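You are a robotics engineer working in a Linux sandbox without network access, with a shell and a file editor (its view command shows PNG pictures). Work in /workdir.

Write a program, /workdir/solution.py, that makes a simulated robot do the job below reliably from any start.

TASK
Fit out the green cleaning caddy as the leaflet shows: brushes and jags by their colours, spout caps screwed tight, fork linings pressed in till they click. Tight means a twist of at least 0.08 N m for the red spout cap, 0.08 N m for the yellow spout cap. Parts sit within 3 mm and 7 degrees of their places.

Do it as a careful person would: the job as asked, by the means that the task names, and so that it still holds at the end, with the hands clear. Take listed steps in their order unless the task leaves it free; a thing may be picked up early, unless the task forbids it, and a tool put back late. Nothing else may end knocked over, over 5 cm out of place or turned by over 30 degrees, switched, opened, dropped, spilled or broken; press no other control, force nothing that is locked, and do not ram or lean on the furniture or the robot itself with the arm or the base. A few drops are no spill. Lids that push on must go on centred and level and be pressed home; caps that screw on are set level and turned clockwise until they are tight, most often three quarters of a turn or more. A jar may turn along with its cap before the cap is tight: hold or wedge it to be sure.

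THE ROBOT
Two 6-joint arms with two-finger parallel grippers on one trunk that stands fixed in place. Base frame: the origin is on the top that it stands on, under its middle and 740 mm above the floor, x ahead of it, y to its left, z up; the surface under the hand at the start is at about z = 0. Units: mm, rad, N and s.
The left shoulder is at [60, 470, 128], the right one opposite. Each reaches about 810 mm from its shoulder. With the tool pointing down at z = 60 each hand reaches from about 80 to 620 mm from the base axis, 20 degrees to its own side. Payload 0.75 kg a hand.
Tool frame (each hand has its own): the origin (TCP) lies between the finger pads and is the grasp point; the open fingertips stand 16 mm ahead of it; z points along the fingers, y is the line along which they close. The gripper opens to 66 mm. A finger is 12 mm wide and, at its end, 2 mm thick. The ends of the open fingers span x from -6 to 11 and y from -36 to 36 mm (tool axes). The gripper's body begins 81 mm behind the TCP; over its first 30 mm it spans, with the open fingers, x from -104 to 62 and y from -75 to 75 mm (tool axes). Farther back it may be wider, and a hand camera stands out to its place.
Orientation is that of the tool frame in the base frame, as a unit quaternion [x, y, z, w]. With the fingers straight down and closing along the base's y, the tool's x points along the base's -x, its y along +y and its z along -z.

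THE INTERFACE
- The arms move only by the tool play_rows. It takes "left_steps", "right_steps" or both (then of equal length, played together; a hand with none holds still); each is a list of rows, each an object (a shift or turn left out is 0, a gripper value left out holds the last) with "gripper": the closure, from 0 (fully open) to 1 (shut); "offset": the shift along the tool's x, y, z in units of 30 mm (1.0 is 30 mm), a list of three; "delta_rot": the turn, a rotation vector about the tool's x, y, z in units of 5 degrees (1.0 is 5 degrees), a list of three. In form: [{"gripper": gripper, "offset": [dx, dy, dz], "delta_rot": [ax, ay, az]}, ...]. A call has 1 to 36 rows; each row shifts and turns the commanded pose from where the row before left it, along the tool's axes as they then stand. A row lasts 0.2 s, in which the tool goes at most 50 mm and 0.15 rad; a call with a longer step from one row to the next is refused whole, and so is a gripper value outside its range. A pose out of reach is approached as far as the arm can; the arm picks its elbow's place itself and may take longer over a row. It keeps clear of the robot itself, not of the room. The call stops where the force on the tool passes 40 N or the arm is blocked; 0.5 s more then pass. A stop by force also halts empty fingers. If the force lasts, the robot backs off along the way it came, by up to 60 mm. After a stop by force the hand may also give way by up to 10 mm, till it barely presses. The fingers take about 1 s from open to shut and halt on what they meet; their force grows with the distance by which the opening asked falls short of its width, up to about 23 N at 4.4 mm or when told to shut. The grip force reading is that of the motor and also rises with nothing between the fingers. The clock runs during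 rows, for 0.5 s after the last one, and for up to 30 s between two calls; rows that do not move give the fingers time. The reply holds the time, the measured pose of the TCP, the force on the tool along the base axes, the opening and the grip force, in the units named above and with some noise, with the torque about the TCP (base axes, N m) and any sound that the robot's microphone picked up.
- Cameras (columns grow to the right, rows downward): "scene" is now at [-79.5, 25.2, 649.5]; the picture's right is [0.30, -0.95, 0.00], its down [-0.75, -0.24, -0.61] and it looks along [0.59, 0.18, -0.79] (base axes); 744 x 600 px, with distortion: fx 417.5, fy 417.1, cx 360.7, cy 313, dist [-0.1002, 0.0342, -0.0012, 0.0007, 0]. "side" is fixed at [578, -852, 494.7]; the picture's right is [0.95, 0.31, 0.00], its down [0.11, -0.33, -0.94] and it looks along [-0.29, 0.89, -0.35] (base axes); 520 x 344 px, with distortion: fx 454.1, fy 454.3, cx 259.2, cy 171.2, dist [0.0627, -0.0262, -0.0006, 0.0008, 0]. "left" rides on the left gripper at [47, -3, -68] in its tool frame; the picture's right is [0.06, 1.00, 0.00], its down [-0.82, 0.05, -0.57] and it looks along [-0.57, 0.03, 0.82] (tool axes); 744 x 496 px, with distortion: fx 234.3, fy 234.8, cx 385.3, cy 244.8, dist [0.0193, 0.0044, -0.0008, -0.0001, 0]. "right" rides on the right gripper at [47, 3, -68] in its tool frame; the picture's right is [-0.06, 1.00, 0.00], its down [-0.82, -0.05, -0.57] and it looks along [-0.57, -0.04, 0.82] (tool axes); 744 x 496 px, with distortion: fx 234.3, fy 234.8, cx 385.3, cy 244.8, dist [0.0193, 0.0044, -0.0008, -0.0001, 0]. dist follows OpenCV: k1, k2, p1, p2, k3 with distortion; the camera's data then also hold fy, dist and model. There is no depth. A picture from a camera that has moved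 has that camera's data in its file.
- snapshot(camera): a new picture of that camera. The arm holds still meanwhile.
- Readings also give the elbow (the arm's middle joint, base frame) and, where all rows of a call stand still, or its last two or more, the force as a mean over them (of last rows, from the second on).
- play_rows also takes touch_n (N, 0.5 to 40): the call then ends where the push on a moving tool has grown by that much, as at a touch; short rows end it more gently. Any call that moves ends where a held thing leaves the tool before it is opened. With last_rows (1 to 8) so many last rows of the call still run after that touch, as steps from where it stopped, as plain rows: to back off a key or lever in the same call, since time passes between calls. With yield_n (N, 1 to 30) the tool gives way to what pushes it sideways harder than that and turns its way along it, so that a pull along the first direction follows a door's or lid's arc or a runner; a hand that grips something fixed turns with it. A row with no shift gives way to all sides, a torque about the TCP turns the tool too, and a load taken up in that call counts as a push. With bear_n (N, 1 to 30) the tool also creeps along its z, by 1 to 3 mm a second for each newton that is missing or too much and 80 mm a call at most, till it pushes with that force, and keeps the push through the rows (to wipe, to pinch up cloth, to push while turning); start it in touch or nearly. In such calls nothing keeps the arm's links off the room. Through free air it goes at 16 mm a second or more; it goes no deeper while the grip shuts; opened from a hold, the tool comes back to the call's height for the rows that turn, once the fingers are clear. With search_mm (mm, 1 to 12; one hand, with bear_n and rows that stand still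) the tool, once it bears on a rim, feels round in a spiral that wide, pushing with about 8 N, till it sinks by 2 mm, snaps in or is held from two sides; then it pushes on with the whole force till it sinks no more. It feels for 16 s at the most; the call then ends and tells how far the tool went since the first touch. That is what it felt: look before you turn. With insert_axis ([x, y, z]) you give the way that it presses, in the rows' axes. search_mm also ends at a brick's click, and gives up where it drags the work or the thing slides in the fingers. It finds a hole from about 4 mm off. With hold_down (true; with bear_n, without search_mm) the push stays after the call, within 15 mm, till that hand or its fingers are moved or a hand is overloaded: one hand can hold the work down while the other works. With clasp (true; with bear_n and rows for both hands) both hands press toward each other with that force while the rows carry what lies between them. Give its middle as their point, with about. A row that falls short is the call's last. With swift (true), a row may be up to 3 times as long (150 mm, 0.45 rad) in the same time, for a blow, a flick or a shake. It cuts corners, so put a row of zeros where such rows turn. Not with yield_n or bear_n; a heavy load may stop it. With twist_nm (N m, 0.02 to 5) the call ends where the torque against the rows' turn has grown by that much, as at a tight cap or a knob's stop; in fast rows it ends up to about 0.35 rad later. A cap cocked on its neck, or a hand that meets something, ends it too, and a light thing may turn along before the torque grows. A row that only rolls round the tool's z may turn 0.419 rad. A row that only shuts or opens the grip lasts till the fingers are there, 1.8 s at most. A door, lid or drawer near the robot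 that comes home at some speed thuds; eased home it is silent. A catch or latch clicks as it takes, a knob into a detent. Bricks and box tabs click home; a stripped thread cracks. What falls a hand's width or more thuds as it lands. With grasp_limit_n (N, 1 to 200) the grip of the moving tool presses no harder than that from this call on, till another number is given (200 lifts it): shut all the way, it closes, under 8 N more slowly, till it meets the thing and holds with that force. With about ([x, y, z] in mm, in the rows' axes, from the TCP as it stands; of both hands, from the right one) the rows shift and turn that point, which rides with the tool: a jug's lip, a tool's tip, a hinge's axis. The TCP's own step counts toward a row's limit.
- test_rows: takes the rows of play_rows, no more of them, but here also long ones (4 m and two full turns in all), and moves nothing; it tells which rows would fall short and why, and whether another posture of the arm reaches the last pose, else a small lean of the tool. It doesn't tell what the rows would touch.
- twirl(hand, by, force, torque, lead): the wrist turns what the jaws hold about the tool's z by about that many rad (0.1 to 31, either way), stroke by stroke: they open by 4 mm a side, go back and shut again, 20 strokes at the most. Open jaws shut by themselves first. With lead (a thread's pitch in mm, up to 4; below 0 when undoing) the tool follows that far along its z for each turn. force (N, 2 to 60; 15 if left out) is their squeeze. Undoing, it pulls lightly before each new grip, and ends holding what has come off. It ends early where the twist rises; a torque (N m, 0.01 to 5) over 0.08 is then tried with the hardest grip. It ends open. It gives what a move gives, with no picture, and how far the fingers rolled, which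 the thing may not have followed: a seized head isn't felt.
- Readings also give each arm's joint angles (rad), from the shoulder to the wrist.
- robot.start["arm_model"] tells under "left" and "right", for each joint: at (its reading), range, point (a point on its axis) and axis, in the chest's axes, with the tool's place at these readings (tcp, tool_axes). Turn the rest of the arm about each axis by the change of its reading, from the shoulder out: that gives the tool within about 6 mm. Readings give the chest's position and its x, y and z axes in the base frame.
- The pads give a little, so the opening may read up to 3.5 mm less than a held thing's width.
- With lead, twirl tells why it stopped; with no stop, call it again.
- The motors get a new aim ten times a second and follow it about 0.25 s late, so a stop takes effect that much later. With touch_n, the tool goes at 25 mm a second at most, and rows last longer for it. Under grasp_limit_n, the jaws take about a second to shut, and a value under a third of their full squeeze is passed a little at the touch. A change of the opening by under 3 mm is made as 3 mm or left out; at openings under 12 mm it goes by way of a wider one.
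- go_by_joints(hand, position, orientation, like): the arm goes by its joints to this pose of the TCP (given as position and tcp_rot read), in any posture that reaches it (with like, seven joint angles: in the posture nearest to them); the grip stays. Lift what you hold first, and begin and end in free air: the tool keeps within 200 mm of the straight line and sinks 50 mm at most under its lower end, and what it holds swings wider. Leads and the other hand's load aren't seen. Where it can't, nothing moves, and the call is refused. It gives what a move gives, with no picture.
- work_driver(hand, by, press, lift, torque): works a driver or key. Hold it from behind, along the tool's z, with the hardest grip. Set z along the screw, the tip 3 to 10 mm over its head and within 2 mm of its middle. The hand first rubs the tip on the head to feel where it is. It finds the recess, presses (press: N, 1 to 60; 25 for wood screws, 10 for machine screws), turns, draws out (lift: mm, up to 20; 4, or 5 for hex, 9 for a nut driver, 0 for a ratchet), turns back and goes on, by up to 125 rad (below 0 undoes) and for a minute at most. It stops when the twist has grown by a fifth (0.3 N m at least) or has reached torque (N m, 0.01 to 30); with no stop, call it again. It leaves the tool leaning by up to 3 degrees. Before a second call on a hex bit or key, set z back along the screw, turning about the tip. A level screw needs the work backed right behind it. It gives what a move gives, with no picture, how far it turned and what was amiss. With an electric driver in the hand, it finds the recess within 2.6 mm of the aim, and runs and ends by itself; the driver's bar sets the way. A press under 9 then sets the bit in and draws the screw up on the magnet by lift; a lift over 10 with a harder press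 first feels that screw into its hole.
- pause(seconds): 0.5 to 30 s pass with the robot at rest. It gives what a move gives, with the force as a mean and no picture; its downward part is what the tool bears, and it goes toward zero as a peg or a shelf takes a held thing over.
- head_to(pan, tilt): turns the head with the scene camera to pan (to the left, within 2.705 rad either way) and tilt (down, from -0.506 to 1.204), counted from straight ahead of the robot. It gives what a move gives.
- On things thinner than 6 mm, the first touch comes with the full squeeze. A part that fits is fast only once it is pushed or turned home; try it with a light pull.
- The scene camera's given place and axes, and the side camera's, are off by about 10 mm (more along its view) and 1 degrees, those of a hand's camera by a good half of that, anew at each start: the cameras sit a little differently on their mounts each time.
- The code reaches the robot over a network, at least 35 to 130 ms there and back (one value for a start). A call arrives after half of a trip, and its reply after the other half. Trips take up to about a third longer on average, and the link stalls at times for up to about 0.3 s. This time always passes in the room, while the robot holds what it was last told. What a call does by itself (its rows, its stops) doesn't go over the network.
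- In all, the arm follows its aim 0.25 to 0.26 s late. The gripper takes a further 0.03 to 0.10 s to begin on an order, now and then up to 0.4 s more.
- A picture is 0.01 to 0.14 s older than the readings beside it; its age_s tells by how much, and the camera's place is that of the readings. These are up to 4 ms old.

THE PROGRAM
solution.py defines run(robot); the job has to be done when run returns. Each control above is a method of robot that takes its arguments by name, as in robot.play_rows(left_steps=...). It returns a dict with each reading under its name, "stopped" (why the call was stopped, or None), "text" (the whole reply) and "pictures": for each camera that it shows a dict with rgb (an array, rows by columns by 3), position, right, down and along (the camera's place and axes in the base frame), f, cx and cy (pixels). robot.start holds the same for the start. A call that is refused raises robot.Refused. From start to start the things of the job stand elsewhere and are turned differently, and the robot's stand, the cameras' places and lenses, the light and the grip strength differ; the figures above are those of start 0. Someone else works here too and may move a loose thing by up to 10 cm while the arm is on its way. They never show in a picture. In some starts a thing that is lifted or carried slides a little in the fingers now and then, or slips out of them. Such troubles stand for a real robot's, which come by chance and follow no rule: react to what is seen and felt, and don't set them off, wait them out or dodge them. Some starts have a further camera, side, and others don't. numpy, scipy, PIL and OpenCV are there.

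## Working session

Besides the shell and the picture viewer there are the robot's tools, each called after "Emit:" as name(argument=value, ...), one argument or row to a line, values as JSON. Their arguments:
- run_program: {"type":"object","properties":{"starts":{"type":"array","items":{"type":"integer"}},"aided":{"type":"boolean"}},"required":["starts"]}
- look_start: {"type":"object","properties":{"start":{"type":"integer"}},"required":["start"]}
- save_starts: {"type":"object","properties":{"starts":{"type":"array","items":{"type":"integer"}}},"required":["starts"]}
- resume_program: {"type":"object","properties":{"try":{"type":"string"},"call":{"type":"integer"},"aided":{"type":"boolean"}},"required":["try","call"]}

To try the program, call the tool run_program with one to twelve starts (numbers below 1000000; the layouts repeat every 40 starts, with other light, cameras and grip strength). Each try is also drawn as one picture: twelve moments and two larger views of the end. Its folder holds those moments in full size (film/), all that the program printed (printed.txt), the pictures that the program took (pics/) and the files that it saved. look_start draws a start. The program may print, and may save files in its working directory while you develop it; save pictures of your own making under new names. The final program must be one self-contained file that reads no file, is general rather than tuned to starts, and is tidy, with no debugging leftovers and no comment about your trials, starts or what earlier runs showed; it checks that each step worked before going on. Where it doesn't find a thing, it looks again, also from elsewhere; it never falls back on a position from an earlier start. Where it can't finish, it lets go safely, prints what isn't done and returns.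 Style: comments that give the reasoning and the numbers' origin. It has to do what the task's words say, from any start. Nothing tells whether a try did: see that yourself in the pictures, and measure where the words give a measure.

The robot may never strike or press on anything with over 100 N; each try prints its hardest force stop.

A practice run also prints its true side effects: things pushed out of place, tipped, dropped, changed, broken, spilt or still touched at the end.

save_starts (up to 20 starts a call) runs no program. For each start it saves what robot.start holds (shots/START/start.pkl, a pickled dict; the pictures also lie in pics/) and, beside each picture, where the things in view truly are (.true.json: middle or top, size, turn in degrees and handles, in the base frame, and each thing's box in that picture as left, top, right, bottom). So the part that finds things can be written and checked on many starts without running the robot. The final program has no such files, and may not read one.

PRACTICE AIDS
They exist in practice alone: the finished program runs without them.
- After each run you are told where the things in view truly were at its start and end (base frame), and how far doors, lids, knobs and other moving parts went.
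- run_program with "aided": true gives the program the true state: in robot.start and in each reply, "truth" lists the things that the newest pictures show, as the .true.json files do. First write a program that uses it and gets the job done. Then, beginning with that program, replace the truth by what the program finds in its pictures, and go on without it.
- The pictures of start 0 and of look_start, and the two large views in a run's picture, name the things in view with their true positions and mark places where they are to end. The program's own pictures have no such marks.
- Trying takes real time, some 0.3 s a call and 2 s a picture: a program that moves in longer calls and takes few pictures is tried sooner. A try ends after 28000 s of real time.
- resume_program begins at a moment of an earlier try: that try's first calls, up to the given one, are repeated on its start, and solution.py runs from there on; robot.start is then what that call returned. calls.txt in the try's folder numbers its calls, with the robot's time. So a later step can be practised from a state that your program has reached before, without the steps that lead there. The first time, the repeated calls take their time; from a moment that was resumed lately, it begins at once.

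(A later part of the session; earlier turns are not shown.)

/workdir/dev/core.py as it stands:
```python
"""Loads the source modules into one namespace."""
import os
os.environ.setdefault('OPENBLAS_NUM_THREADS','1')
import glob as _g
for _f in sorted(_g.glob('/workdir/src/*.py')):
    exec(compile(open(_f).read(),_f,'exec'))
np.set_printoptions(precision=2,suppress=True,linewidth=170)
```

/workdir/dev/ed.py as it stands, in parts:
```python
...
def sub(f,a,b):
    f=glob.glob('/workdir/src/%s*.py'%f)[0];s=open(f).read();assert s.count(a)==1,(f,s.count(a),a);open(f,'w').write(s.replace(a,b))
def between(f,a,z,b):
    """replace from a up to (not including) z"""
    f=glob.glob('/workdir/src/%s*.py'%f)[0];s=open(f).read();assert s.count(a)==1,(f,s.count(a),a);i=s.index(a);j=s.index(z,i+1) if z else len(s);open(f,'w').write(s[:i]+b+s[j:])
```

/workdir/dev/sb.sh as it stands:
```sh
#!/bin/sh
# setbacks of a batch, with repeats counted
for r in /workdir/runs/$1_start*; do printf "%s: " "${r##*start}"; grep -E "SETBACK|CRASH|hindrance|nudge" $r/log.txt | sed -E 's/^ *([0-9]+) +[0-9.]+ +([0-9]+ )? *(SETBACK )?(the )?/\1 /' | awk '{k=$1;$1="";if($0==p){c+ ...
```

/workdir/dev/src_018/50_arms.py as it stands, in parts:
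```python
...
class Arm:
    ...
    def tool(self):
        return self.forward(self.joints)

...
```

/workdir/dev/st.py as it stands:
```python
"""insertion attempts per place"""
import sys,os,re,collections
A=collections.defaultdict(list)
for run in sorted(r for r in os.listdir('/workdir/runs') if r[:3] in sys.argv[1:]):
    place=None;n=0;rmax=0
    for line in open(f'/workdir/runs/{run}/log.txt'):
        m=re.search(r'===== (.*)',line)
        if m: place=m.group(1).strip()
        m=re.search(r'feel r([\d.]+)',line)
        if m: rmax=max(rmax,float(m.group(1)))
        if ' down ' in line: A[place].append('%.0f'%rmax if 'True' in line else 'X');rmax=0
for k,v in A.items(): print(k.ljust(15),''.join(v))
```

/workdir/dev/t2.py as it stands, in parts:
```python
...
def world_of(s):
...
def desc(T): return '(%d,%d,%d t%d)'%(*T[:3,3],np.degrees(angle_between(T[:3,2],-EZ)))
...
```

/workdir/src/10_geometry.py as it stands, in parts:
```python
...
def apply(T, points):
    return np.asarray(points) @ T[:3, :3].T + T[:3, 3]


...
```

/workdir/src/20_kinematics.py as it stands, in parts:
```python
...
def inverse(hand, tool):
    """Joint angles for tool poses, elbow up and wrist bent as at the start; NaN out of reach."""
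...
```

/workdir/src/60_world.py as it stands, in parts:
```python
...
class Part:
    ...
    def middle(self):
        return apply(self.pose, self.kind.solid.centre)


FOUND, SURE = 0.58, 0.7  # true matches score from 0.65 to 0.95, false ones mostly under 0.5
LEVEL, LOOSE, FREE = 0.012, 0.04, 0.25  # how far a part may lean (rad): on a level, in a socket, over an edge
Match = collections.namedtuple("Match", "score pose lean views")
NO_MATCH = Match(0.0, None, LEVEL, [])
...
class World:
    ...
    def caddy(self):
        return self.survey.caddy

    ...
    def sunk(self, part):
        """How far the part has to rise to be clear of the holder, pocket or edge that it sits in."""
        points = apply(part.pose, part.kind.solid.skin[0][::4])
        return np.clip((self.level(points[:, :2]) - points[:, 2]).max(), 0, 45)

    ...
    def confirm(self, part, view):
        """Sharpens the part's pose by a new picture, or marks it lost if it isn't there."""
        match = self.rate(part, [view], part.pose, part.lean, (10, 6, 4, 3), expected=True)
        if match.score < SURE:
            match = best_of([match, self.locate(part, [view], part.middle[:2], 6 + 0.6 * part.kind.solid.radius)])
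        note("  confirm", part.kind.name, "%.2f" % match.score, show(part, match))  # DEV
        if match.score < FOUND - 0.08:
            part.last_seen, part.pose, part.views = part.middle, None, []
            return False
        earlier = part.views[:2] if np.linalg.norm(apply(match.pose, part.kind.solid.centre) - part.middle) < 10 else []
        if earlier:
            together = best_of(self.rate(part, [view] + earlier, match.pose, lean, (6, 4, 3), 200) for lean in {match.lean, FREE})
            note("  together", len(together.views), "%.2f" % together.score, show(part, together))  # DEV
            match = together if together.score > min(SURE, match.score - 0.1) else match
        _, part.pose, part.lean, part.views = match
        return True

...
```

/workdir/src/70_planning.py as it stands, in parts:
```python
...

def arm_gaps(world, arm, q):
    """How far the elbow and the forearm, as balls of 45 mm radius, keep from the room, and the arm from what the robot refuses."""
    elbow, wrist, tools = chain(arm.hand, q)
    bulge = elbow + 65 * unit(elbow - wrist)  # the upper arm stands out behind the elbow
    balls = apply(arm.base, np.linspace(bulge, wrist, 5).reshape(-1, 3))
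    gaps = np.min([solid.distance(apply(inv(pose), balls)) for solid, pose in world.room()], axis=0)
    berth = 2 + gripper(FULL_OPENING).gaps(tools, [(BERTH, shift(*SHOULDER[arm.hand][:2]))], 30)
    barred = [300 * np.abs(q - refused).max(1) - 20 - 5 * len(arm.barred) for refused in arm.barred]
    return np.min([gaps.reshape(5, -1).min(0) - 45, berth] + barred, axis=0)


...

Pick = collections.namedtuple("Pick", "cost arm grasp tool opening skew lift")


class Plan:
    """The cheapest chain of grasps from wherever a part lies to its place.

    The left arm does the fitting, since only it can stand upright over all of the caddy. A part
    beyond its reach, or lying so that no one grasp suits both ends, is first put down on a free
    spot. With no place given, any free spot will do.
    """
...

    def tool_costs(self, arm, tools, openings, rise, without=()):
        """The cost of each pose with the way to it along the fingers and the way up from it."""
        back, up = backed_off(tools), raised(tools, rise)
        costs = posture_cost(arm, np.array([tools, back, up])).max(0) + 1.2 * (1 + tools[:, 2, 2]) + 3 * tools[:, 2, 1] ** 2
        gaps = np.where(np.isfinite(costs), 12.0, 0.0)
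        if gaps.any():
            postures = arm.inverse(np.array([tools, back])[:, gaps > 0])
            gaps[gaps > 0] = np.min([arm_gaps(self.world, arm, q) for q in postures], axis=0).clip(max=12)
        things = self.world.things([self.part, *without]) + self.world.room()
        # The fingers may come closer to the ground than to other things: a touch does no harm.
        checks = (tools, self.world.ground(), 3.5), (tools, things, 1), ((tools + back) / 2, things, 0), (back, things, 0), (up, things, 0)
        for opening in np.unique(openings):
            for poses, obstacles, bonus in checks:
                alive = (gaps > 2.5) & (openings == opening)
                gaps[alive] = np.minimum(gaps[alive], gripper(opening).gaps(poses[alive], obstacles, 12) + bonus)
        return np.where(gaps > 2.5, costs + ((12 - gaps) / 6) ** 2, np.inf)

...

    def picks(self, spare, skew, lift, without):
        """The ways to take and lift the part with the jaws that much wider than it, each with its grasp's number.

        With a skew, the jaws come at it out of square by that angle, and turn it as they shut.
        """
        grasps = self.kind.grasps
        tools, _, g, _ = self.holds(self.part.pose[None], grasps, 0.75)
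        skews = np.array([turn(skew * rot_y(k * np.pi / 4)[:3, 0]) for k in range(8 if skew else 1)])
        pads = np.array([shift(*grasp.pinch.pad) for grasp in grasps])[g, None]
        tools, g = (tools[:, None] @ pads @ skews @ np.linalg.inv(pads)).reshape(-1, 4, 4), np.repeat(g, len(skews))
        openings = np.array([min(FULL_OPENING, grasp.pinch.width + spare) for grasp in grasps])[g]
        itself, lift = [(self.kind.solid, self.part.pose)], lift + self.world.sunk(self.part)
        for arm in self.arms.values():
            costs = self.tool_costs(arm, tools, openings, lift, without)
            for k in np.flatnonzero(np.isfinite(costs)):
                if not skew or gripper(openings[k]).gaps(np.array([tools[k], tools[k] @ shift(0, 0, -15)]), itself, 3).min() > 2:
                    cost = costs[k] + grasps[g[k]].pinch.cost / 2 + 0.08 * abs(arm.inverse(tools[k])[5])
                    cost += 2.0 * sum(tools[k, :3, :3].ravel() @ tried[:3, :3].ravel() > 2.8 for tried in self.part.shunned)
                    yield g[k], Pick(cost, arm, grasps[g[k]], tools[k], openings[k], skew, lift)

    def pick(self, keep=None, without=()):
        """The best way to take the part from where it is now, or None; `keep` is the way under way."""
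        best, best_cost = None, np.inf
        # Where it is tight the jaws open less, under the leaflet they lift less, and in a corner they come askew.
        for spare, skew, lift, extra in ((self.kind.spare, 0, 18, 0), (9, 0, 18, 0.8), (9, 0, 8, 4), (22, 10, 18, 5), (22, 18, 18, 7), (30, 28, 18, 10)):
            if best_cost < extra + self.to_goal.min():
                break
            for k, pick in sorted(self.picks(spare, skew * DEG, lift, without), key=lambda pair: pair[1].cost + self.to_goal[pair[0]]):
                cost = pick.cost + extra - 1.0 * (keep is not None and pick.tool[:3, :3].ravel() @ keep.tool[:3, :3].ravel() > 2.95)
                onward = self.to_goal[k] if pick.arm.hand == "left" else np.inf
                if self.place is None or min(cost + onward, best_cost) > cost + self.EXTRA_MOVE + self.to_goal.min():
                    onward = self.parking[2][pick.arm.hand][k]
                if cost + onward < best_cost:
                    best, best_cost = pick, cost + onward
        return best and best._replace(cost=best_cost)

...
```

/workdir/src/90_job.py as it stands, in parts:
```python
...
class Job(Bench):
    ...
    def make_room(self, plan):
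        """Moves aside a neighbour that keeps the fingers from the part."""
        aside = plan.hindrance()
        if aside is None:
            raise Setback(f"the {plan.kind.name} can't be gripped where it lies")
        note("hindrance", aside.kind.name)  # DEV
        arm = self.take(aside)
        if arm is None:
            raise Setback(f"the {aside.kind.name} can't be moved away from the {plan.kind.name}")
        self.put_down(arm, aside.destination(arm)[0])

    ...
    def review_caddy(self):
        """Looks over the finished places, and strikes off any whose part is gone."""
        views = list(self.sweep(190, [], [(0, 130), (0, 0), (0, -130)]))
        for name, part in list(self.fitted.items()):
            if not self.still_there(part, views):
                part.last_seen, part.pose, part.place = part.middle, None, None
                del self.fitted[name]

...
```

```bash
cd /workdir/dev; cat ed.py; cat q9.py; cat p2.py | head -60; cat t2.py
```

```text
import glob
def sub(f,a,b):
    f=glob.glob('/workdir/src/%s*.py'%f)[0];s=open(f).read();assert s.count(a)==1,(f,s.count(a),a);open(f,'w').write(s.replace(a,b))
def between(f,a,z,b):
    """replace from a up to (not including) z"""
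    f=glob.glob('/workdir/src/%s*.py'%f)[0];s=open(f).read();assert s.count(a)==1,(f,s.count(a),a);i=s.index(a);j=s.index(z,i+1) if z else len(s);open(f,'w').write(s[:i]+b+s[j:])
from t2 import *
import p2
W,A=world_of(28);job=types.SimpleNamespace(world=W,arms=A)
part=W.parts[0];print(part.middle,part.pose.round(2));p2.why(job,part,top=6)
for s in range(40):
    W,A=world_of(s);print(s,W.parts[0].middle[:2].round(),end=' ')
from vw import *
from core import *
import sys
def why(job,part,spare=9,top=8):
    W=job.world;plan=Plan(W,job.arms,part);grasps=part.kind.grasps
    tools,_,g,_=plan.holds(part.pose[None],grasps,0.75)
    op=np.array([min(66,x.pinch.width+spare) for x in grasps])[g]
    for arm in job.arms.values():
        pc=posture_cost(arm,np.array([tools,backed_off(tools),raised(tools,W.sunk(part)+18)])).max(0);ok=np.flatnonzero(np.isfinite(pc))
        print(arm.hand,len(tools),'posture ok',len(ok),'sunk',W.sunk(part))
        rows=[]
        for k in ok:
            obs=[('ground',W.ground(),3.5)]+[('thing%d'%i,[t],1) for i,t in enumerate(W.things([part]))]+[('room%d'%i,[t],1) for i,t in enumerate(W.room())]
            G=[(min(gripper(op[k]).gaps(np.array([tools[k]] if n=='ground' else [tools[k],backed_off(tools[k]),raised(tools[k],18)]),o,12))+b,n) for n,o,b in obs]+[(arm_gaps(W,arm,arm.inverse(tools[k:k+1]))[0],'arm')]
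            G.sort();rows.append((G[0][0],'%s z%d lean %d pc%.1f'%(grasps[g[k]].pinch.axis.round(1),grasps[g[k]].pinch.point[2],np.degrees(angle_between(tools[k,:3,2],-EZ)),pc[k]),[(round(a,1),n) for a,n in G[:2]]))
        for r in sorted(rows,key=lambda r:-r[0])[:top]: print('  ',*r[1:])
if __name__=='__main__':
  for a in sys.argv[1:]:
    s,k,name=a.split(':');job=job_at('017_start'+s,int(k))
    for part in [p for p in job.world.parts if p.kind.name==name and not p.place and p.pose is not None]:
        print('==',a,part.middle.round(),part.pose[:3,2].round(2));why(job,part,top=4)
"""planner on the true layouts"""
from core import *
import os,time,sys,types,json,glob,rec,live,core
NAMES={'three colour tip block':BLOCK,'patch tin':TIN,'brass rod guide':GUIDE,'wooden rod handle':HANDLE,'caddy fork':FORK,'orange fork lining':LINING,'square solvent bottle':SOLVENT,'square oil bottle':OIL,'red spout cap':RED_CAP,'yellow spout cap':YELLOW_CAP}
for c in JAGS: NAMES[c+' bore brush']=BRUSHES[c];NAMES[c+' patch jag']=JAGS[c]
def truth(s): return list({(t['name'],tuple(t['centre'])):t for f in glob.glob(f'/workdir/shots/{s}/pics/*.true.json') for t in json.load(open(f))['things']}.values())
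def caddy_of(s): return shift(310,190+min(t['centre'][1] for t in truth(s) if t['name']=='caddy fork')-425,0)
def world_of(s):
    C=caddy_of(s);A={h:Arm(rec.Replay('016_start40'),h) for h in HANDS};W=World(types.SimpleNamespace(caddy=C,arms=A),list(leaflet()));W.surveyed=True
    for t in truth(s):
        k=NAMES[t['name']];p=next(p for p in W.parts if p.kind is k and p.pose is None)
        R=rot_z(t['yaw']*DEG)@(rot_z(np.pi/2) if k in(BLOCK,FORK,LINING) else np.eye(4))
        if t['tilt']>45: R=rot_z((t['yaw']+24.5+90)*DEG)@FLAT if k is LINING else rot_z((t['yaw']+90+float(os.environ.get('DY',0)))*DEG)@ON_SIDE
        p.pose=shift(*(t['centre']-apply(R,k.solid.centre)))@R
    for k,xy in((RED_CAP,(60,-240)),(YELLOW_CAP,(10,-290)),(LINING,(175,385))):
        for p in W.parts:
            if p.kind is k and p.pose is None: p.pose=C@k.laid(rot_z(s)@(FLAT if k is LINING else ON_SIDE),xy,12)
    return W,A
def desc(T): return '(%d,%d,%d t%d)'%(*T[:3,3],np.degrees(angle_between(T[:3,2],-EZ)))
if __name__=='__main__':
  for s in map(int,sys.argv[1:]):
    W,A=world_of(s);done={};t0=time.time();tr=0
    def home(h): A[h].q=inverse(h,shift(330,SHOULDER[h][1],280)@DOWN)
    for pl in W.places:
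        part=next(p for p in W.parts if p.kind is pl.kind and p.place is None);goal=(done[pl.host].pose if pl.host else W.caddy)@pl.pose;t=time.time();o=[]
        try:
            for n in range(5):
                plan=Plan(W,A,part,pl,goal);pk=plan.pick()
                if pk is None:
                    h=plan.hindrance()
                    if h is None: raise Setback('no grasp')
                    p2=h;h=p2.part;pk=p2.pick();pk.arm.grip,pk.arm.pinch=inv(pk.grasp.tool),pk.grasp.pinch;h.pose=p2.destination(pk.arm)[0];o.append('moved '+h.kind.name);continue
                tot,arm,g,tool,op,sk,lf=pk
                r=route(W,arm,backed_off(tool),gripper(op));arm.grip,arm.pinch=inv(g.tool),g.pinch
                dest,fin=plan.destination(arm)
                arm.q=inverse(arm.hand,raised(tool,part.kind.sunk+18))
                body=Solid(gripper(g.pinch.width).pieces+part.kind.solid.moved(inv(g.tool)).pieces)
                r2=route(W,arm,raised(dest,pl.depth+9 if fin else 20)@g.tool,body,[part])
                o.append('%s%s>%s c%.1f z%d s%d'%(arm.hand[0],desc(tool),desc(dest@g.tool),tot,g.pinch.point[2],round(sk/DEG)))
                part.pose=dest;arm.q=inverse(arm.hand,backed_off(dest@g.tool))
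                if arm.hand=='right': home('right')
                if fin: break
        except Setback as e: o.append('FAIL '+str(e));home('left')
        part.pose=goal;part.place=pl;done[pl.name]=part
        if len(sys.argv)<3 or 'FAIL' in o[-1] or len(o)>2: print(s,pl.name,' | '.join(o),'%.1fs'%(time.time()-t),flush=True)
```

```bash
cd /workdir/dev; cp -r ../src src_020; cat > e5.py <<'EOF'
from ed import *
sub('70','''def arm_gaps(world, arm, q):
    """How far the elbow and the forearm, as balls of 45 mm radius, keep from the room, and the arm from what the robot refuses."""''',
'''def arm_gaps(world, arm, q, leeway=0.0):
    """How far the elbow and the forearm, as balls of 45 mm radius, keep from the room, and the arm from what the robot refuses.

    The berth round the arm's foot is known only roughly, so it may be given some leeway: test_rows has the last word.
    """''')
sub('70','berth = 2 + gripper','berth = 2 + leeway + gripper')
sub('70','def tool_costs(self, arm, tools, openings, rise, without=()):','def tool_costs(self, arm, tools, openings, rise, without=(), leeway=0.0):')
sub('70','[arm_gaps(self.world, arm, q) for q in postures]','[arm_gaps(self.world, arm, q, leeway) for q in postures]')
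sub('70','def picks(self, spare, skew, lift, without):','def picks(self, way, without):')
sub('70','''        """The ways to take and lift the part with the jaws that much wider than it, each with its grasp's number.

        With a skew, the jaws come at it out of square by that angle, and turn it as they shut.
        """
        grasps = self.kind.grasps
''','''        """All picks of the part that are made in this way, each with its grasp's number."""
        grasps, skew, spare = self.kind.grasps, way.skew * DEG, way.spare or self.kind.spare
''')
sub('70','lift + self.world.sunk(self.part)','way.lift + self.world.sunk(self.part)')
sub('70','costs = self.tool_costs(arm, tools, openings, lift, without)','costs = self.tool_costs(arm, tools, openings, lift, without, way.leeway)')
between('70','        # Where it is tight the jaws open less','                onward = self.to_goal[k] if pick.arm','''        for way in WAYS:
            if best_cost < way.cost + self.to_goal.min():
                break
            for k, pick in sorted(self.picks(way, without), key=lambda pair: pair[1].cost + self.to_goal[pair[0]]):
                cost = pick.cost + way.cost - 1.0 * (keep is not None and pick.tool[:3, :3].ravel() @ keep.tool[:3, :3].ravel() > 2.95)
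''')
sub('70','''Pick = collections.namedtuple("Pick", "cost arm grasp tool opening skew lift")
''','''Pick = collections.namedtuple("Pick", "cost arm grasp tool opening skew lift")

# Ways to take a part, the best first. Where it is tight the jaws have less to `spare`, under the
# leaflet they `lift` less, in a corner they come at the part `skew` degrees out of square and
# turn it as they shut, and by the arm's own foot they need `leeway`.
Way = collections.namedtuple("Way", "cost spare lift skew leeway", defaults=(None, 18, 0, 0))
WAYS = [Way(0), Way(0.8, 9), Way(4, 9, lift=8), Way(5, 22, skew=10), Way(6, 9, leeway=8), Way(7, 22, skew=18),
        Way(8, 22, skew=10, leeway=8), Way(10, 30, skew=28), Way(11, 9, leeway=18), Way(12, 22, skew=10, leeway=18)]
''')
sub('90','''        if aside is None:
            raise Setback''','''        if aside is None:
            plan.part.lose()  # it may have been misjudged
            raise Setback''')
sub('60','''        return apply(self.pose, self.kind.solid.centre)

''','''        return apply(self.pose, self.kind.solid.centre)

    def lose(self):
        self.last_seen, self.pose, self.views, self.place = self.middle, None, [], None

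''')
sub('60','part.last_seen, part.pose, part.views = part.middle, None, []\n','part.lose()\n')
sub('90','part.last_seen, part.pose, part.place = part.middle, None, None\n','part.lose()\n')
EOF
python3 e5.py; cat > q10.py <<'EOF'
from t2 import *
for s in (28,29,34,39,8,20,0):
    W,A=world_of(s);pl=W.places[0];part=W.parts[0];t=time.time()
    plan=Plan(W,A,part,pl,W.caddy@pl.pose);pk=plan.pick()
    if pk is None: print(s,None);continue
    print(s,part.middle.round(),'%.1f'%pk.cost,desc(pk.tool),pk.grasp.pinch.point,round(pk.skew/DEG),arm_gaps(W,pk.arm,pk.arm.inverse(pk.tool[None])),'%.1f'%(time.time()-t))
EOF
python3 q10.py
```

```text
28 [170. 597.  28.] 14.2 (169,600,49 t7) (0, 0, 32) 10 [-7.05] 3.4
29 [170. 617.  28.] 2.3 (172,617,50 t0) (0, 0, 32) 0 [9.09] 0.1
34 [175. 596.  29.] 4.5 (180,596,49 t14) (0, 0, 32) 0 [6.71] 0.1
39 [175. 631.  29.] 2.1 (176,628,51 t0) (0, 0, 32) 0 [11.92] 0.0
8 [203. 587.  32.] 3.5 (203,587,54 t14) (0, 0, 32) 0 [14.92] 0.0
20 [209. 595.  32.] 2.0 (211,595,54 t0) (0, 0, 32) 0 [25.54] 0.0
0 [227. 493.  32.] 2.1 (229,493,54 t0) (0, 0, 32) 0 [20.62] 0.0
```

Emit:
run_program(
  starts=[68,69,74,79,48,89,50,51,52,54],
  aided=true,
)

```text
start 68: the program ran to its end; ended at 1538 s after 1113 calls; force stops 0; side effects: none; picture: runs/021_start68/film.png
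truly, at the start (base frame, mm): caddy fork middle [445.0, 525.0, 85.0], turned -90.0 degrees; caddy fork middle [445.0, 595.0, 85.0], turned -90.0 degrees; three colour tip block middle [170.0, 597.0, 28.0], turned 123.0 degrees; red bore brush middle [455.0, 262.0, 56.0], turned -90.0 degrees; yellow bore brush middle [455.0, 430.0, 56.0], turned -90.0 degrees; blue bore brush middle [455.0, 206.0, 56.0], turned -90.0 degrees; red patch jag middle [455.0, 150.0, 47.0], turned -90.0 degrees; yellow patch jag middle [455.0, 318.0, 47.0], turned -90.0 degrees; blue patch jag middle [455.0, 374.0, 47.0], turned -90.0 degrees; square solvent bottle middle [531.0, -100.0, 43.0], turned 95.0 degrees; square oil bottle middle [478.0, 66.0, 52.0], turned 173.0 degrees; patch tin middle [226.0, -38.0, 27.0], turned 23.0 degrees; wooden rod handle middle [410.0, -105.0, 71.0], turned -90.0 degrees; brass rod guide middle [323.0, -19.0, 27.0], turned 97.0 degrees; orange fork lining middle [475.0, 687.0, 25.0], turned 65.0 degrees; orange fork lining middle [329.0, 688.0, 25.0], turned 22.0 degrees
truly, at the end (base frame, mm): caddy fork middle [309.0, 452.0, 90.0], turned -90.0 degrees; caddy fork middle [311.0, 128.0, 90.0], turned -90.0 degrees; three colour tip block middle [276.0, 364.0, 42.0], turned -90.0 degrees; red bore brush middle [291.0, 399.0, 86.0], turned -101.0 degrees; yellow bore brush middle [291.0, 365.0, 86.0], turned 22.0 degrees; blue bore brush middle [291.0, 330.0, 86.0], turned 69.0 degrees; red patch jag middle [261.0, 399.0, 77.0], turned -82.0 degrees; yellow patch jag middle [262.0, 364.0, 77.0], turned -119.0 degrees; blue patch jag middle [262.0, 329.0, 77.0], turned -120.0 degrees; square solvent bottle middle [348.0, 250.0, 61.0], turned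 -179.0 degrees; square oil bottle middle [280.0, 188.0, 58.0], turned -179.0 degrees; patch tin middle [272.0, 262.0, 43.0], turned 98.0 degrees; wooden rod handle middle [350.0, 395.0, 75.0], turned 51.0 degrees; brass rod guide middle [351.0, 335.0, 57.0], turned -6.0 degrees; orange fork lining middle [311.0, 128.0, 142.0], turned 90.0 degrees; orange fork lining middle [309.0, 452.0, 142.0], turned -90.0 degrees
The caddy is fitted out.

start 69: the program ran to its end; ended at 1361 s after 975 calls; force stops 0; side effects: none; picture: runs/021_start69/film.png
truly, at the start (base frame, mm): caddy fork middle [445.0, 525.0, 85.0], turned -90.0 degrees; caddy fork middle [445.0, 595.0, 85.0], turned -90.0 degrees; three colour tip block middle [170.0, 617.0, 28.0], turned 7.0 degrees; red bore brush middle [455.0, 262.0, 56.0], turned -90.0 degrees; yellow bore brush middle [455.0, 430.0, 56.0], turned -90.0 degrees; blue bore brush middle [455.0, 206.0, 56.0], turned -90.0 degrees; red patch jag middle [455.0, 150.0, 47.0], turned -90.0 degrees; yellow patch jag middle [455.0, 318.0, 47.0], turned -90.0 degrees; blue patch jag middle [455.0, 374.0, 47.0], turned -90.0 degrees; square solvent bottle middle [285.0, -64.0, 55.0], turned 6.0 degrees; square oil bottle middle [474.0, -50.0, 52.0], turned -146.0 degrees; patch tin middle [544.0, -47.0, 15.0], turned -88.0 degrees; wooden rod handle middle [410.0, -105.0, 71.0], turned -90.0 degrees; brass rod guide middle [167.0, 166.0, 15.0], turned 167.0 degrees; orange fork lining middle [488.0, 699.0, 25.0], turned 84.0 degrees; orange fork lining middle [332.0, 628.0, 25.0], turned 179.0 degrees
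truly, at the end (base frame, mm): caddy fork middle [310.0, 452.0, 90.0], turned -90.0 degrees; caddy fork middle [311.0, 128.0, 90.0], turned -90.0 degrees; three colour tip block middle [279.0, 364.0, 42.0], turned -90.0 degrees; red bore brush middle [295.0, 399.0, 86.0], turned -86.0 degrees; yellow bore brush middle [294.0, 364.0, 86.0], turned 53.0 degrees; blue bore brush middle [294.0, 329.0, 86.0], turned 88.0 degrees; red patch jag middle [264.0, 400.0, 77.0], turned -74.0 degrees; yellow patch jag middle [264.0, 364.0, 77.0], turned 93.0 degrees; blue patch jag middle [265.0, 329.0, 77.0], turned -130.0 degrees; square solvent bottle middle [349.0, 249.0, 61.0], turned 89.0 degrees; square oil bottle middle [280.0, 188.0, 58.0], turned -90.0 degrees; patch tin middle [274.0, 263.0, 43.0], turned 17.0 degrees; wooden rod handle middle [353.0, 394.0, 75.0], turned 58.0 degrees; brass rod guide middle [353.0, 335.0, 57.0], turned 20.0 degrees; orange fork lining middle [311.0, 128.0, 142.0], turned 90.0 degrees; orange fork lining middle [310.0, 452.0, 142.0], turned -90.0 degrees
The caddy is fitted out.

start 74: the program ran to its end; ended at 1254 s after 940 calls; force stops 0; side effects: none; picture: runs/021_start74/film.png
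truly, at the start (base frame, mm): caddy fork middle [445.0, 525.0, 85.0], turned -90.0 degrees; caddy fork middle [445.0, 595.0, 85.0], turned -90.0 degrees; three colour tip block middle [175.0, 596.0, 29.0], turned -174.0 degrees; red bore brush middle [455.0, 262.0, 56.0], turned -90.0 degrees; yellow bore brush middle [455.0, 430.0, 56.0], turned -90.0 degrees; blue bore brush middle [455.0, 206.0, 56.0], turned -90.0 degrees; red patch jag middle [455.0, 150.0, 47.0], turned -90.0 degrees; yellow patch jag middle [455.0, 318.0, 47.0], turned -90.0 degrees; blue patch jag middle [455.0, 374.0, 47.0], turned -90.0 degrees; square solvent bottle middle [575.0, -77.0, 22.0], turned -156.0 degrees; square oil bottle middle [479.0, 11.0, 52.0], turned -81.0 degrees; patch tin middle [216.0, 40.0, 27.0], turned 111.0 degrees; wooden rod handle middle [410.0, -105.0, 71.0], turned -90.0 degrees; brass rod guide middle [215.0, -105.0, 27.0], turned 167.0 degrees; orange fork lining middle [455.0, 680.0, 34.0], turned -90.0 degrees; orange fork lining middle [362.0, 643.0, 25.0], turned -56.0 degrees
truly, at the end (base frame, mm): caddy fork middle [310.0, 452.0, 90.0], turned -90.0 degrees; caddy fork middle [311.0, 128.0, 90.0], turned -90.0 degrees; three colour tip block middle [279.0, 366.0, 42.0], turned -90.0 degrees; red bore brush middle [294.0, 401.0, 86.0], turned -58.0 degrees; yellow bore brush middle [294.0, 365.0, 86.0], turned 177.0 degrees; blue bore brush middle [294.0, 331.0, 86.0], turned 89.0 degrees; red patch jag middle [264.0, 400.0, 77.0], turned -29.0 degrees; yellow patch jag middle [264.0, 365.0, 77.0], turned -11.0 degrees; blue patch jag middle [264.0, 330.0, 77.0], turned 109.0 degrees; square solvent bottle middle [349.0, 250.0, 61.0],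 turned 180.0 degrees; square oil bottle middle [280.0, 188.0, 58.0], turned -2.0 degrees; patch tin middle [273.0, 262.0, 43.0], turned -173.0 degrees; wooden rod handle middle [353.0, 395.0, 75.0], turned 90.0 degrees; brass rod guide middle [352.0, 335.0, 57.0], turned -115.0 degrees; orange fork lining middle [311.0, 128.0, 142.0], turned -90.0 degrees; orange fork lining middle [310.0, 452.0, 142.0], turned -90.0 degrees
The caddy is fitted out.

start 79: the program ran to its end; ended at 1427 s after 992 calls; force stops 0; side effects: none; picture: runs/021_start79/film.png
truly, at the start (base frame, mm): caddy fork middle [445.0, 525.0, 85.0], turned -90.0 degrees; caddy fork middle [445.0, 595.0, 85.0], turned -90.0 degrees; three colour tip block middle [175.0, 631.0, 29.0], turned -56.0 degrees; red bore brush middle [455.0, 262.0, 56.0], turned -90.0 degrees; yellow bore brush middle [455.0, 430.0, 56.0], turned -90.0 degrees; blue bore brush middle [455.0, 206.0, 56.0], turned -90.0 degrees; red patch jag middle [455.0, 150.0, 47.0], turned -90.0 degrees; yellow patch jag middle [455.0, 318.0, 47.0], turned -90.0 degrees; blue patch jag middle [455.0, 374.0, 47.0], turned -90.0 degrees; square solvent bottle middle [128.0, -17.0, 22.0], turned 179.0 degrees; square oil bottle middle [479.0, -68.0, 52.0], turned -87.0 degrees; patch tin middle [255.0, -40.0, 27.0], turned -108.0 degrees; wooden rod handle middle [410.0, -105.0, 71.0], turned -90.0 degrees; brass rod guide middle [444.0, 21.0, 27.0], turned 49.0 degrees; orange fork lining middle [476.0, 709.0, 25.0], turned 81.0 degrees; orange fork lining middle [345.0, 694.0, 25.0], turned 46.0 degrees
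truly, at the end (base frame, mm): caddy fork middle [311.0, 452.0, 90.0], turned -90.0 degrees; caddy fork middle [311.0, 128.0, 90.0], turned -90.0 degrees; three colour tip block middle [278.0, 366.0, 42.0], turned -90.0 degrees; red bore brush middle [293.0, 401.0, 86.0], turned -28.0 degrees; yellow bore brush middle [293.0, 366.0, 86.0], turned 35.0 degrees; blue bore brush middle [293.0, 331.0, 86.0], turned 79.0 degrees; red patch jag middle [264.0, 400.0, 77.0], turned -59.0 degrees; yellow patch jag middle [264.0, 365.0, 77.0], turned -75.0 degrees; blue patch jag middle [263.0, 330.0, 77.0], turned 151.0 degrees; square solvent bottle middle [349.0, 250.0, 61.0], turned -90.0 degrees; square oil bottle middle [280.0, 188.0, 58.0], turned 91.0 degrees; patch tin middle [273.0, 263.0, 43.0], turned 78.0 degrees; wooden rod handle middle [352.0, 395.0, 75.0], turned 87.0 degrees; brass rod guide middle [352.0, 335.0, 57.0], turned 99.0 degrees; orange fork lining middle [311.0, 128.0, 142.0], turned 90.0 degrees; orange fork lining middle [311.0, 452.0, 142.0], turned 90.0 degrees
The caddy is fitted out.

start 48: the program ran to its end; ended at 1245 s after 927 calls; force stops 0; side effects: none; picture: runs/021_start48/film.png
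truly, at the start (base frame, mm): caddy fork middle [445.0, 475.0, 85.0], turned -90.0 degrees; caddy fork middle [445.0, 545.0, 85.0], turned -90.0 degrees; three colour tip block middle [203.0, 587.0, 32.0], turned 54.0 degrees; red bore brush middle [455.0, 212.0, 56.0], turned -90.0 degrees; yellow bore brush middle [455.0, 380.0, 56.0], turned -90.0 degrees; blue bore brush middle [455.0, 156.0, 56.0], turned -90.0 degrees; red patch jag middle [455.0, 100.0, 47.0], turned -90.0 degrees; yellow patch jag middle [455.0, 268.0, 47.0], turned -90.0 degrees; blue patch jag middle [455.0, 324.0, 47.0], turned -90.0 degrees; square solvent bottle middle [317.0, -53.0, 55.0], turned 39.0 degrees; square oil bottle middle [209.0, -30.0, 52.0], turned 177.0 degrees; patch tin middle [166.0, 41.0, 15.0], turned -29.0 degrees; wooden rod handle middle [410.0, -155.0, 71.0], turned -90.0 degrees; brass rod guide middle [339.0, -158.0, 27.0], turned 180.0 degrees; orange fork lining middle [480.0, 652.0, 25.0], turned 44.0 degrees; orange fork lining middle [370.0, 630.0, 34.0], turned -90.0 degrees
truly, at the end (base frame, mm): caddy fork middle [309.0, 402.0, 90.0], turned -90.0 degrees; caddy fork middle [311.0, 79.0, 90.0], turned -90.0 degrees; three colour tip block middle [276.0, 316.0, 42.0], turned -90.0 degrees; red bore brush middle [291.0, 351.0, 86.0], turned 116.0 degrees; yellow bore brush middle [291.0, 316.0, 86.0], turned 15.0 degrees; blue bore brush middle [292.0, 281.0, 86.0], turned 72.0 degrees; red patch jag middle [262.0, 351.0, 77.0], turned 147.0 degrees; yellow patch jag middle [262.0, 316.0, 77.0], turned 12.0 degrees; blue patch jag middle [261.0, 281.0, 77.0], turned -27.0 degrees; square solvent bottle middle [348.0, 200.0, 61.0], turned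 90.0 degrees; square oil bottle middle [280.0, 138.0, 58.0], turned -92.0 degrees; patch tin middle [272.0, 213.0, 43.0], turned -174.0 degrees; wooden rod handle middle [350.0, 346.0, 75.0], turned 82.0 degrees; brass rod guide middle [351.0, 285.0, 57.0], turned 80.0 degrees; orange fork lining middle [311.0, 79.0, 142.0], turned 90.0 degrees; orange fork lining middle [309.0, 402.0, 142.0], turned 90.0 degrees
The caddy is fitted out.

start 89: the program ran to its end; ended at 1365 s after 980 calls; force stops 0; side effects: none; picture: runs/021_start89/film.png
truly, at the start (base frame, mm): caddy fork middle [445.0, 425.0, 85.0], turned -90.0 degrees; caddy fork middle [445.0, 495.0, 85.0], turned -90.0 degrees; three colour tip block middle [314.0, 512.0, 32.0], turned -17.0 degrees; red bore brush middle [455.0, 162.0, 56.0], turned -90.0 degrees; yellow bore brush middle [455.0, 330.0, 56.0], turned -90.0 degrees; blue bore brush middle [455.0, 106.0, 56.0], turned -90.0 degrees; red patch jag middle [455.0, 50.0, 47.0], turned -90.0 degrees; yellow patch jag middle [455.0, 218.0, 47.0], turned -90.0 degrees; blue patch jag middle [455.0, 274.0, 47.0], turned -90.0 degrees; square solvent bottle middle [443.0, -14.0, 55.0], turned 71.0 degrees; square oil bottle middle [403.0, -150.0, 52.0], turned 162.0 degrees; patch tin middle [172.0, 67.0, 21.0], turned 54.0 degrees; wooden rod handle middle [410.0, -205.0, 71.0], turned -90.0 degrees; brass rod guide middle [232.0, -42.0, 27.0], turned 38.0 degrees; orange fork lining middle [455.0, 580.0, 34.0], turned -90.0 degrees; orange fork lining middle [370.0, 580.0, 34.0], turned -90.0 degrees
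truly, at the end (base frame, mm): caddy fork middle [311.0, 352.0, 90.0], turned -90.0 degrees; caddy fork middle [310.0, 27.0, 90.0], turned 90.0 degrees; three colour tip block middle [279.0, 264.0, 42.0], turned -90.0 degrees; red bore brush middle [294.0, 299.0, 86.0], turned 31.0 degrees; yellow bore brush middle [293.0, 265.0, 86.0], turned 14.0 degrees; blue bore brush middle [294.0, 230.0, 86.0], turned 106.0 degrees; red patch jag middle [264.0, 300.0, 77.0], turned -41.0 degrees; yellow patch jag middle [264.0, 264.0, 77.0], turned 6.0 degrees; blue patch jag middle [264.0, 229.0, 77.0], turned -179.0 degrees; square solvent bottle middle [349.0, 150.0, 61.0], turned -179.0 degrees; square oil bottle middle [281.0, 88.0, 58.0], turned -179.0 degrees; patch tin middle [274.0, 161.0, 43.0], turned -30.0 degrees; wooden rod handle middle [352.0, 295.0, 75.0], turned -103.0 degrees; brass rod guide middle [353.0, 235.0, 57.0], turned 132.0 degrees; orange fork lining middle [310.0, 27.0, 142.0], turned 90.0 degrees; orange fork lining middle [311.0, 352.0, 142.0], turned -90.0 degrees
The caddy is fitted out.

start 50: the program ran to its end; ended at 1409 s after 1052 calls; force stops 0; side effects: none; picture: runs/021_start50/film.png
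truly, at the start (base frame, mm): caddy fork middle [445.0, 425.0, 85.0], turned -90.0 degrees; caddy fork middle [445.0, 495.0, 85.0], turned -90.0 degrees; three colour tip block middle [257.0, 425.0, 32.0], turned -166.0 degrees; red bore brush middle [455.0, 162.0, 56.0], turned -90.0 degrees; yellow bore brush middle [455.0, 330.0, 56.0], turned -90.0 degrees; blue bore brush middle [455.0, 106.0, 56.0], turned -90.0 degrees; red patch jag middle [455.0, 50.0, 47.0], turned -90.0 degrees; yellow patch jag middle [455.0, 218.0, 47.0], turned -90.0 degrees; blue patch jag middle [455.0, 274.0, 47.0], turned -90.0 degrees; square solvent bottle middle [481.0, -93.0, 55.0], turned -118.0 degrees; square oil bottle middle [594.0, -131.0, 17.0], turned -66.0 degrees; patch tin middle [263.0, -192.0, 27.0], turned 59.0 degrees; wooden rod handle middle [410.0, -205.0, 71.0], turned -90.0 degrees; brass rod guide middle [379.0, -98.0, 27.0], turned -50.0 degrees; orange fork lining middle [492.0, 565.0, 25.0], turned -60.0 degrees; orange fork lining middle [331.0, 601.0, 25.0], turned 96.0 degrees
truly, at the end (base frame, mm): caddy fork middle [310.0, 351.0, 90.0], turned -90.0 degrees; caddy fork middle [311.0, 27.0, 90.0], turned -90.0 degrees; three colour tip block middle [279.0, 264.0, 42.0], turned -90.0 degrees; red bore brush middle [294.0, 299.0, 86.0], turned 167.0 degrees; yellow bore brush middle [294.0, 264.0, 86.0], turned 69.0 degrees; blue bore brush middle [294.0, 229.0, 86.0], turned 91.0 degrees; red patch jag middle [265.0, 299.0, 77.0], turned -53.0 degrees; yellow patch jag middle [265.0, 264.0, 77.0], turned -165.0 degrees; blue patch jag middle [265.0, 230.0, 77.0], turned 10.0 degrees; square solvent bottle middle [349.0, 150.0, 61.0], turned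 89.0 degrees; square oil bottle middle [280.0, 88.0, 58.0], turned 89.0 degrees; patch tin middle [276.0, 161.0, 43.0], turned -63.0 degrees; wooden rod handle middle [352.0, 295.0, 75.0], turned -78.0 degrees; brass rod guide middle [353.0, 235.0, 57.0], turned 4.0 degrees; orange fork lining middle [311.0, 27.0, 142.0], turned -90.0 degrees; orange fork lining middle [310.0, 351.0, 142.0], turned 90.0 degrees
The caddy is fitted out.

start 51: the program ran to its end; ended at 1367 s after 998 calls; force stops 0; side effects: none; picture: runs/021_start51/film.png
truly, at the start (base frame, mm): caddy fork middle [445.0, 425.0, 85.0], turned -90.0 degrees; caddy fork middle [445.0, 495.0, 85.0], turned -90.0 degrees; three colour tip block middle [237.0, 475.0, 32.0], turned -76.0 degrees; red bore brush middle [455.0, 162.0, 56.0], turned -90.0 degrees; yellow bore brush middle [455.0, 330.0, 56.0], turned -90.0 degrees; blue bore brush middle [455.0, 106.0, 56.0], turned -90.0 degrees; red patch jag middle [455.0, 50.0, 47.0], turned -90.0 degrees; yellow patch jag middle [455.0, 218.0, 47.0], turned -90.0 degrees; blue patch jag middle [455.0, 274.0, 47.0], turned -90.0 degrees; square solvent bottle middle [533.0, -131.0, 43.0], turned 1.0 degrees; square oil bottle middle [166.0, -138.0, 40.0], turned -59.0 degrees; patch tin middle [446.0, -33.0, 27.0], turned 67.0 degrees; wooden rod handle middle [410.0, -205.0, 71.0], turned -90.0 degrees; brass rod guide middle [414.0, -146.0, 27.0], turned -33.0 degrees; orange fork lining middle [488.0, 584.0, 25.0], turned -49.0 degrees; orange fork lining middle [364.0, 602.0, 25.0], turned 74.0 degrees
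truly, at the end (base frame, mm): caddy fork middle [311.0, 352.0, 90.0], turned -90.0 degrees; caddy fork middle [311.0, 28.0, 90.0], turned 90.0 degrees; three colour tip block middle [277.0, 264.0, 42.0], turned -90.0 degrees; red bore brush middle [293.0, 299.0, 86.0], turned -30.0 degrees; yellow bore brush middle [292.0, 264.0, 86.0], turned 63.0 degrees; blue bore brush middle [292.0, 229.0, 86.0], turned 104.0 degrees; red patch jag middle [263.0, 300.0, 77.0], turned -69.0 degrees; yellow patch jag middle [262.0, 264.0, 77.0], turned -18.0 degrees; blue patch jag middle [262.0, 229.0, 77.0], turned 167.0 degrees; square solvent bottle middle [348.0, 150.0, 61.0], turned 91.0 degrees; square oil bottle middle [280.0, 88.0, 58.0], turned -92.0 degrees; patch tin middle [274.0, 161.0, 43.0], turned 179.0 degrees; wooden rod handle middle [352.0, 295.0, 75.0], turned -81.0 degrees; brass rod guide middle [353.0, 235.0, 57.0], turned 97.0 degrees; orange fork lining middle [311.0, 28.0, 142.0], turned -90.0 degrees; orange fork lining middle [311.0, 352.0, 142.0], turned -90.0 degrees
The caddy is fitted out.

start 52: the program ran to its end; ended at 1542 s after 1095 calls; force stops 0; side effects: none; picture: runs/021_start52/film.png
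truly, at the start (base frame, mm): caddy fork middle [445.0, 475.0, 85.0], turned -90.0 degrees; caddy fork middle [445.0, 545.0, 85.0], turned -90.0 degrees; three colour tip block middle [312.0, 501.0, 32.0], turned 79.0 degrees; red bore brush middle [455.0, 212.0, 56.0], turned -90.0 degrees; yellow bore brush middle [455.0, 380.0, 56.0], turned -90.0 degrees; blue bore brush middle [455.0, 156.0, 56.0], turned -90.0 degrees; red patch jag middle [455.0, 100.0, 47.0], turned -90.0 degrees; yellow patch jag middle [455.0, 268.0, 47.0], turned -90.0 degrees; blue patch jag middle [455.0, 324.0, 47.0], turned -90.0 degrees; square solvent bottle middle [595.0, 30.0, 25.0], turned -9.0 degrees; square oil bottle middle [169.0, -114.0, 40.0], turned 112.0 degrees; patch tin middle [172.0, 14.0, 21.0], turned -133.0 degrees; wooden rod handle middle [410.0, -155.0, 71.0], turned -90.0 degrees; brass rod guide middle [200.0, -67.0, 27.0], turned 76.0 degrees; orange fork lining middle [489.0, 621.0, 25.0], turned 40.0 degrees; orange fork lining middle [370.0, 630.0, 34.0], turned -90.0 degrees
truly, at the end (base frame, mm): caddy fork middle [311.0, 402.0, 90.0], turned -90.0 degrees; caddy fork middle [309.0, 77.0, 90.0], turned -90.0 degrees; three colour tip block middle [278.0, 314.0, 42.0], turned -91.0 degrees; red bore brush middle [294.0, 349.0, 86.0], turned -86.0 degrees; yellow bore brush middle [293.0, 314.0, 86.0], turned 20.0 degrees; blue bore brush middle [292.0, 280.0, 86.0], turned 101.0 degrees; red patch jag middle [264.0, 349.0, 77.0], turned 35.0 degrees; yellow patch jag middle [263.0, 315.0, 77.0], turned -170.0 degrees; blue patch jag middle [262.0, 280.0, 77.0], turned 25.0 degrees; square solvent bottle middle [348.0, 200.0, 61.0], turned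 90.0 degrees; square oil bottle middle [279.0, 138.0, 58.0], turned -2.0 degrees; patch tin middle [273.0, 213.0, 43.0], turned 38.0 degrees; wooden rod handle middle [352.0, 344.0, 75.0], turned 80.0 degrees; brass rod guide middle [352.0, 285.0, 57.0], turned -178.0 degrees; orange fork lining middle [309.0, 77.0, 142.0], turned 90.0 degrees; orange fork lining middle [311.0, 402.0, 142.0], turned -90.0 degrees
The caddy is fitted out.

start 54: the program ran to its end; ended at 3822 s after 2634 calls; force stops 0; side effects: none; picture: runs/021_start54/film.png
truly, at the start (base frame, mm): caddy fork middle [445.0, 525.0, 85.0], turned -90.0 degrees; caddy fork middle [445.0, 595.0, 85.0], turned -90.0 degrees; three colour tip block middle [217.0, 594.0, 32.0], turned 35.0 degrees; red bore brush middle [455.0, 262.0, 56.0], turned -90.0 degrees; yellow bore brush middle [455.0, 430.0, 56.0], turned -90.0 degrees; blue bore brush middle [455.0, 206.0, 56.0], turned -90.0 degrees; red patch jag middle [455.0, 150.0, 47.0], turned -90.0 degrees; yellow patch jag middle [455.0, 318.0, 47.0], turned -90.0 degrees; blue patch jag middle [455.0, 374.0, 47.0], turned -90.0 degrees; square solvent bottle middle [335.0, -73.0, 55.0], turned -96.0 degrees; square oil bottle middle [197.0, 76.0, 52.0], turned -125.0 degrees; patch tin middle [174.0, 287.0, 21.0], turned 4.0 degrees; wooden rod handle middle [410.0, -105.0, 71.0], turned -90.0 degrees; brass rod guide middle [389.0, 3.0, 27.0], turned -28.0 degrees; orange fork lining middle [499.0, 674.0, 25.0], turned -39.0 degrees; orange fork lining middle [406.0, 698.0, 25.0], turned 25.0 degrees
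truly, at the end (base frame, mm): caddy fork middle [308.0, 453.0, 90.0], turned -90.0 degrees; caddy fork middle [308.0, 129.0, 90.0], turned -90.0 degrees; three colour tip block middle [275.0, 367.0, 42.0], turned -90.0 degrees; red bore brush middle [290.0, 402.0, 86.0], turned 119.0 degrees; yellow bore brush middle [290.0, 367.0, 86.0], turned 51.0 degrees; blue bore brush middle [291.0, 332.0, 86.0], turned 85.0 degrees; red patch jag middle [260.0, 402.0, 77.0], turned -57.0 degrees; yellow patch jag middle [261.0, 367.0, 77.0], turned -2.0 degrees; blue patch jag middle [260.0, 333.0, 77.0], turned -18.0 degrees; square solvent bottle middle [346.0, 252.0, 61.0], turned 180.0 degrees; square oil bottle middle [277.0, 190.0, 58.0], turned -89.0 degrees; patch tin middle [271.0, 264.0, 43.0], turned -160.0 degrees; wooden rod handle middle [349.0, 397.0, 75.0], turned 92.0 degrees; brass rod guide middle [349.0, 337.0, 57.0], turned 157.0 degrees; orange fork lining middle [308.0, 129.0, 142.0], turned 89.0 degrees; orange fork lining middle [308.0, 453.0, 142.0], turned -90.0 degrees
Giving up on the red cap: the red cap can't be gripped where it lies.
Giving up on the solvent bottle: the solvent bottle can't be found.
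Not done: solvent bottle, red cap
```

```bash
cd /workdir/dev; ./sb.sh 021; python3 st.py 021
```

```text
48: 
50: 818 fork lining slipped out of the fingers
51: 
52: 344 fingers did not get round the blue brush x6
54: 524 red cap does not get tight; 1348 red cap does not sit in its place; 1355 red cap is no longer where it was x3; 1387 fingers did not get round the red cap; 1395 red cap is no longer where it was; 1403 red cap can't be gripped where it lies x3; 1902 solvent bottle does not sit in its place; 1982 solvent bottle can't be found x9
68: 84 arm can't go that way; 146 brass guide can't be gripped where it lies; 156 brass guide is no longer where it was; 177 brass guide slipped out of the fingers
69: 
74: 
79: 
89: 
tip block       1111111112
brass guide     6162111121
patch tin       1111111114
red jag         0101000210
yellow jag      1111011000
blue jag        2010010112
red brush       0200111111
yellow brush    1210102111
blue brush      0011021113
solvent bottle  11111111111
oil bottle      1111111111
red cap         89111911116
yellow cap      1118911691
rod handle      1111111411
left fork       3111212111
right fork      11112X12112
left lining     1215171216
right lining    9911111117
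```

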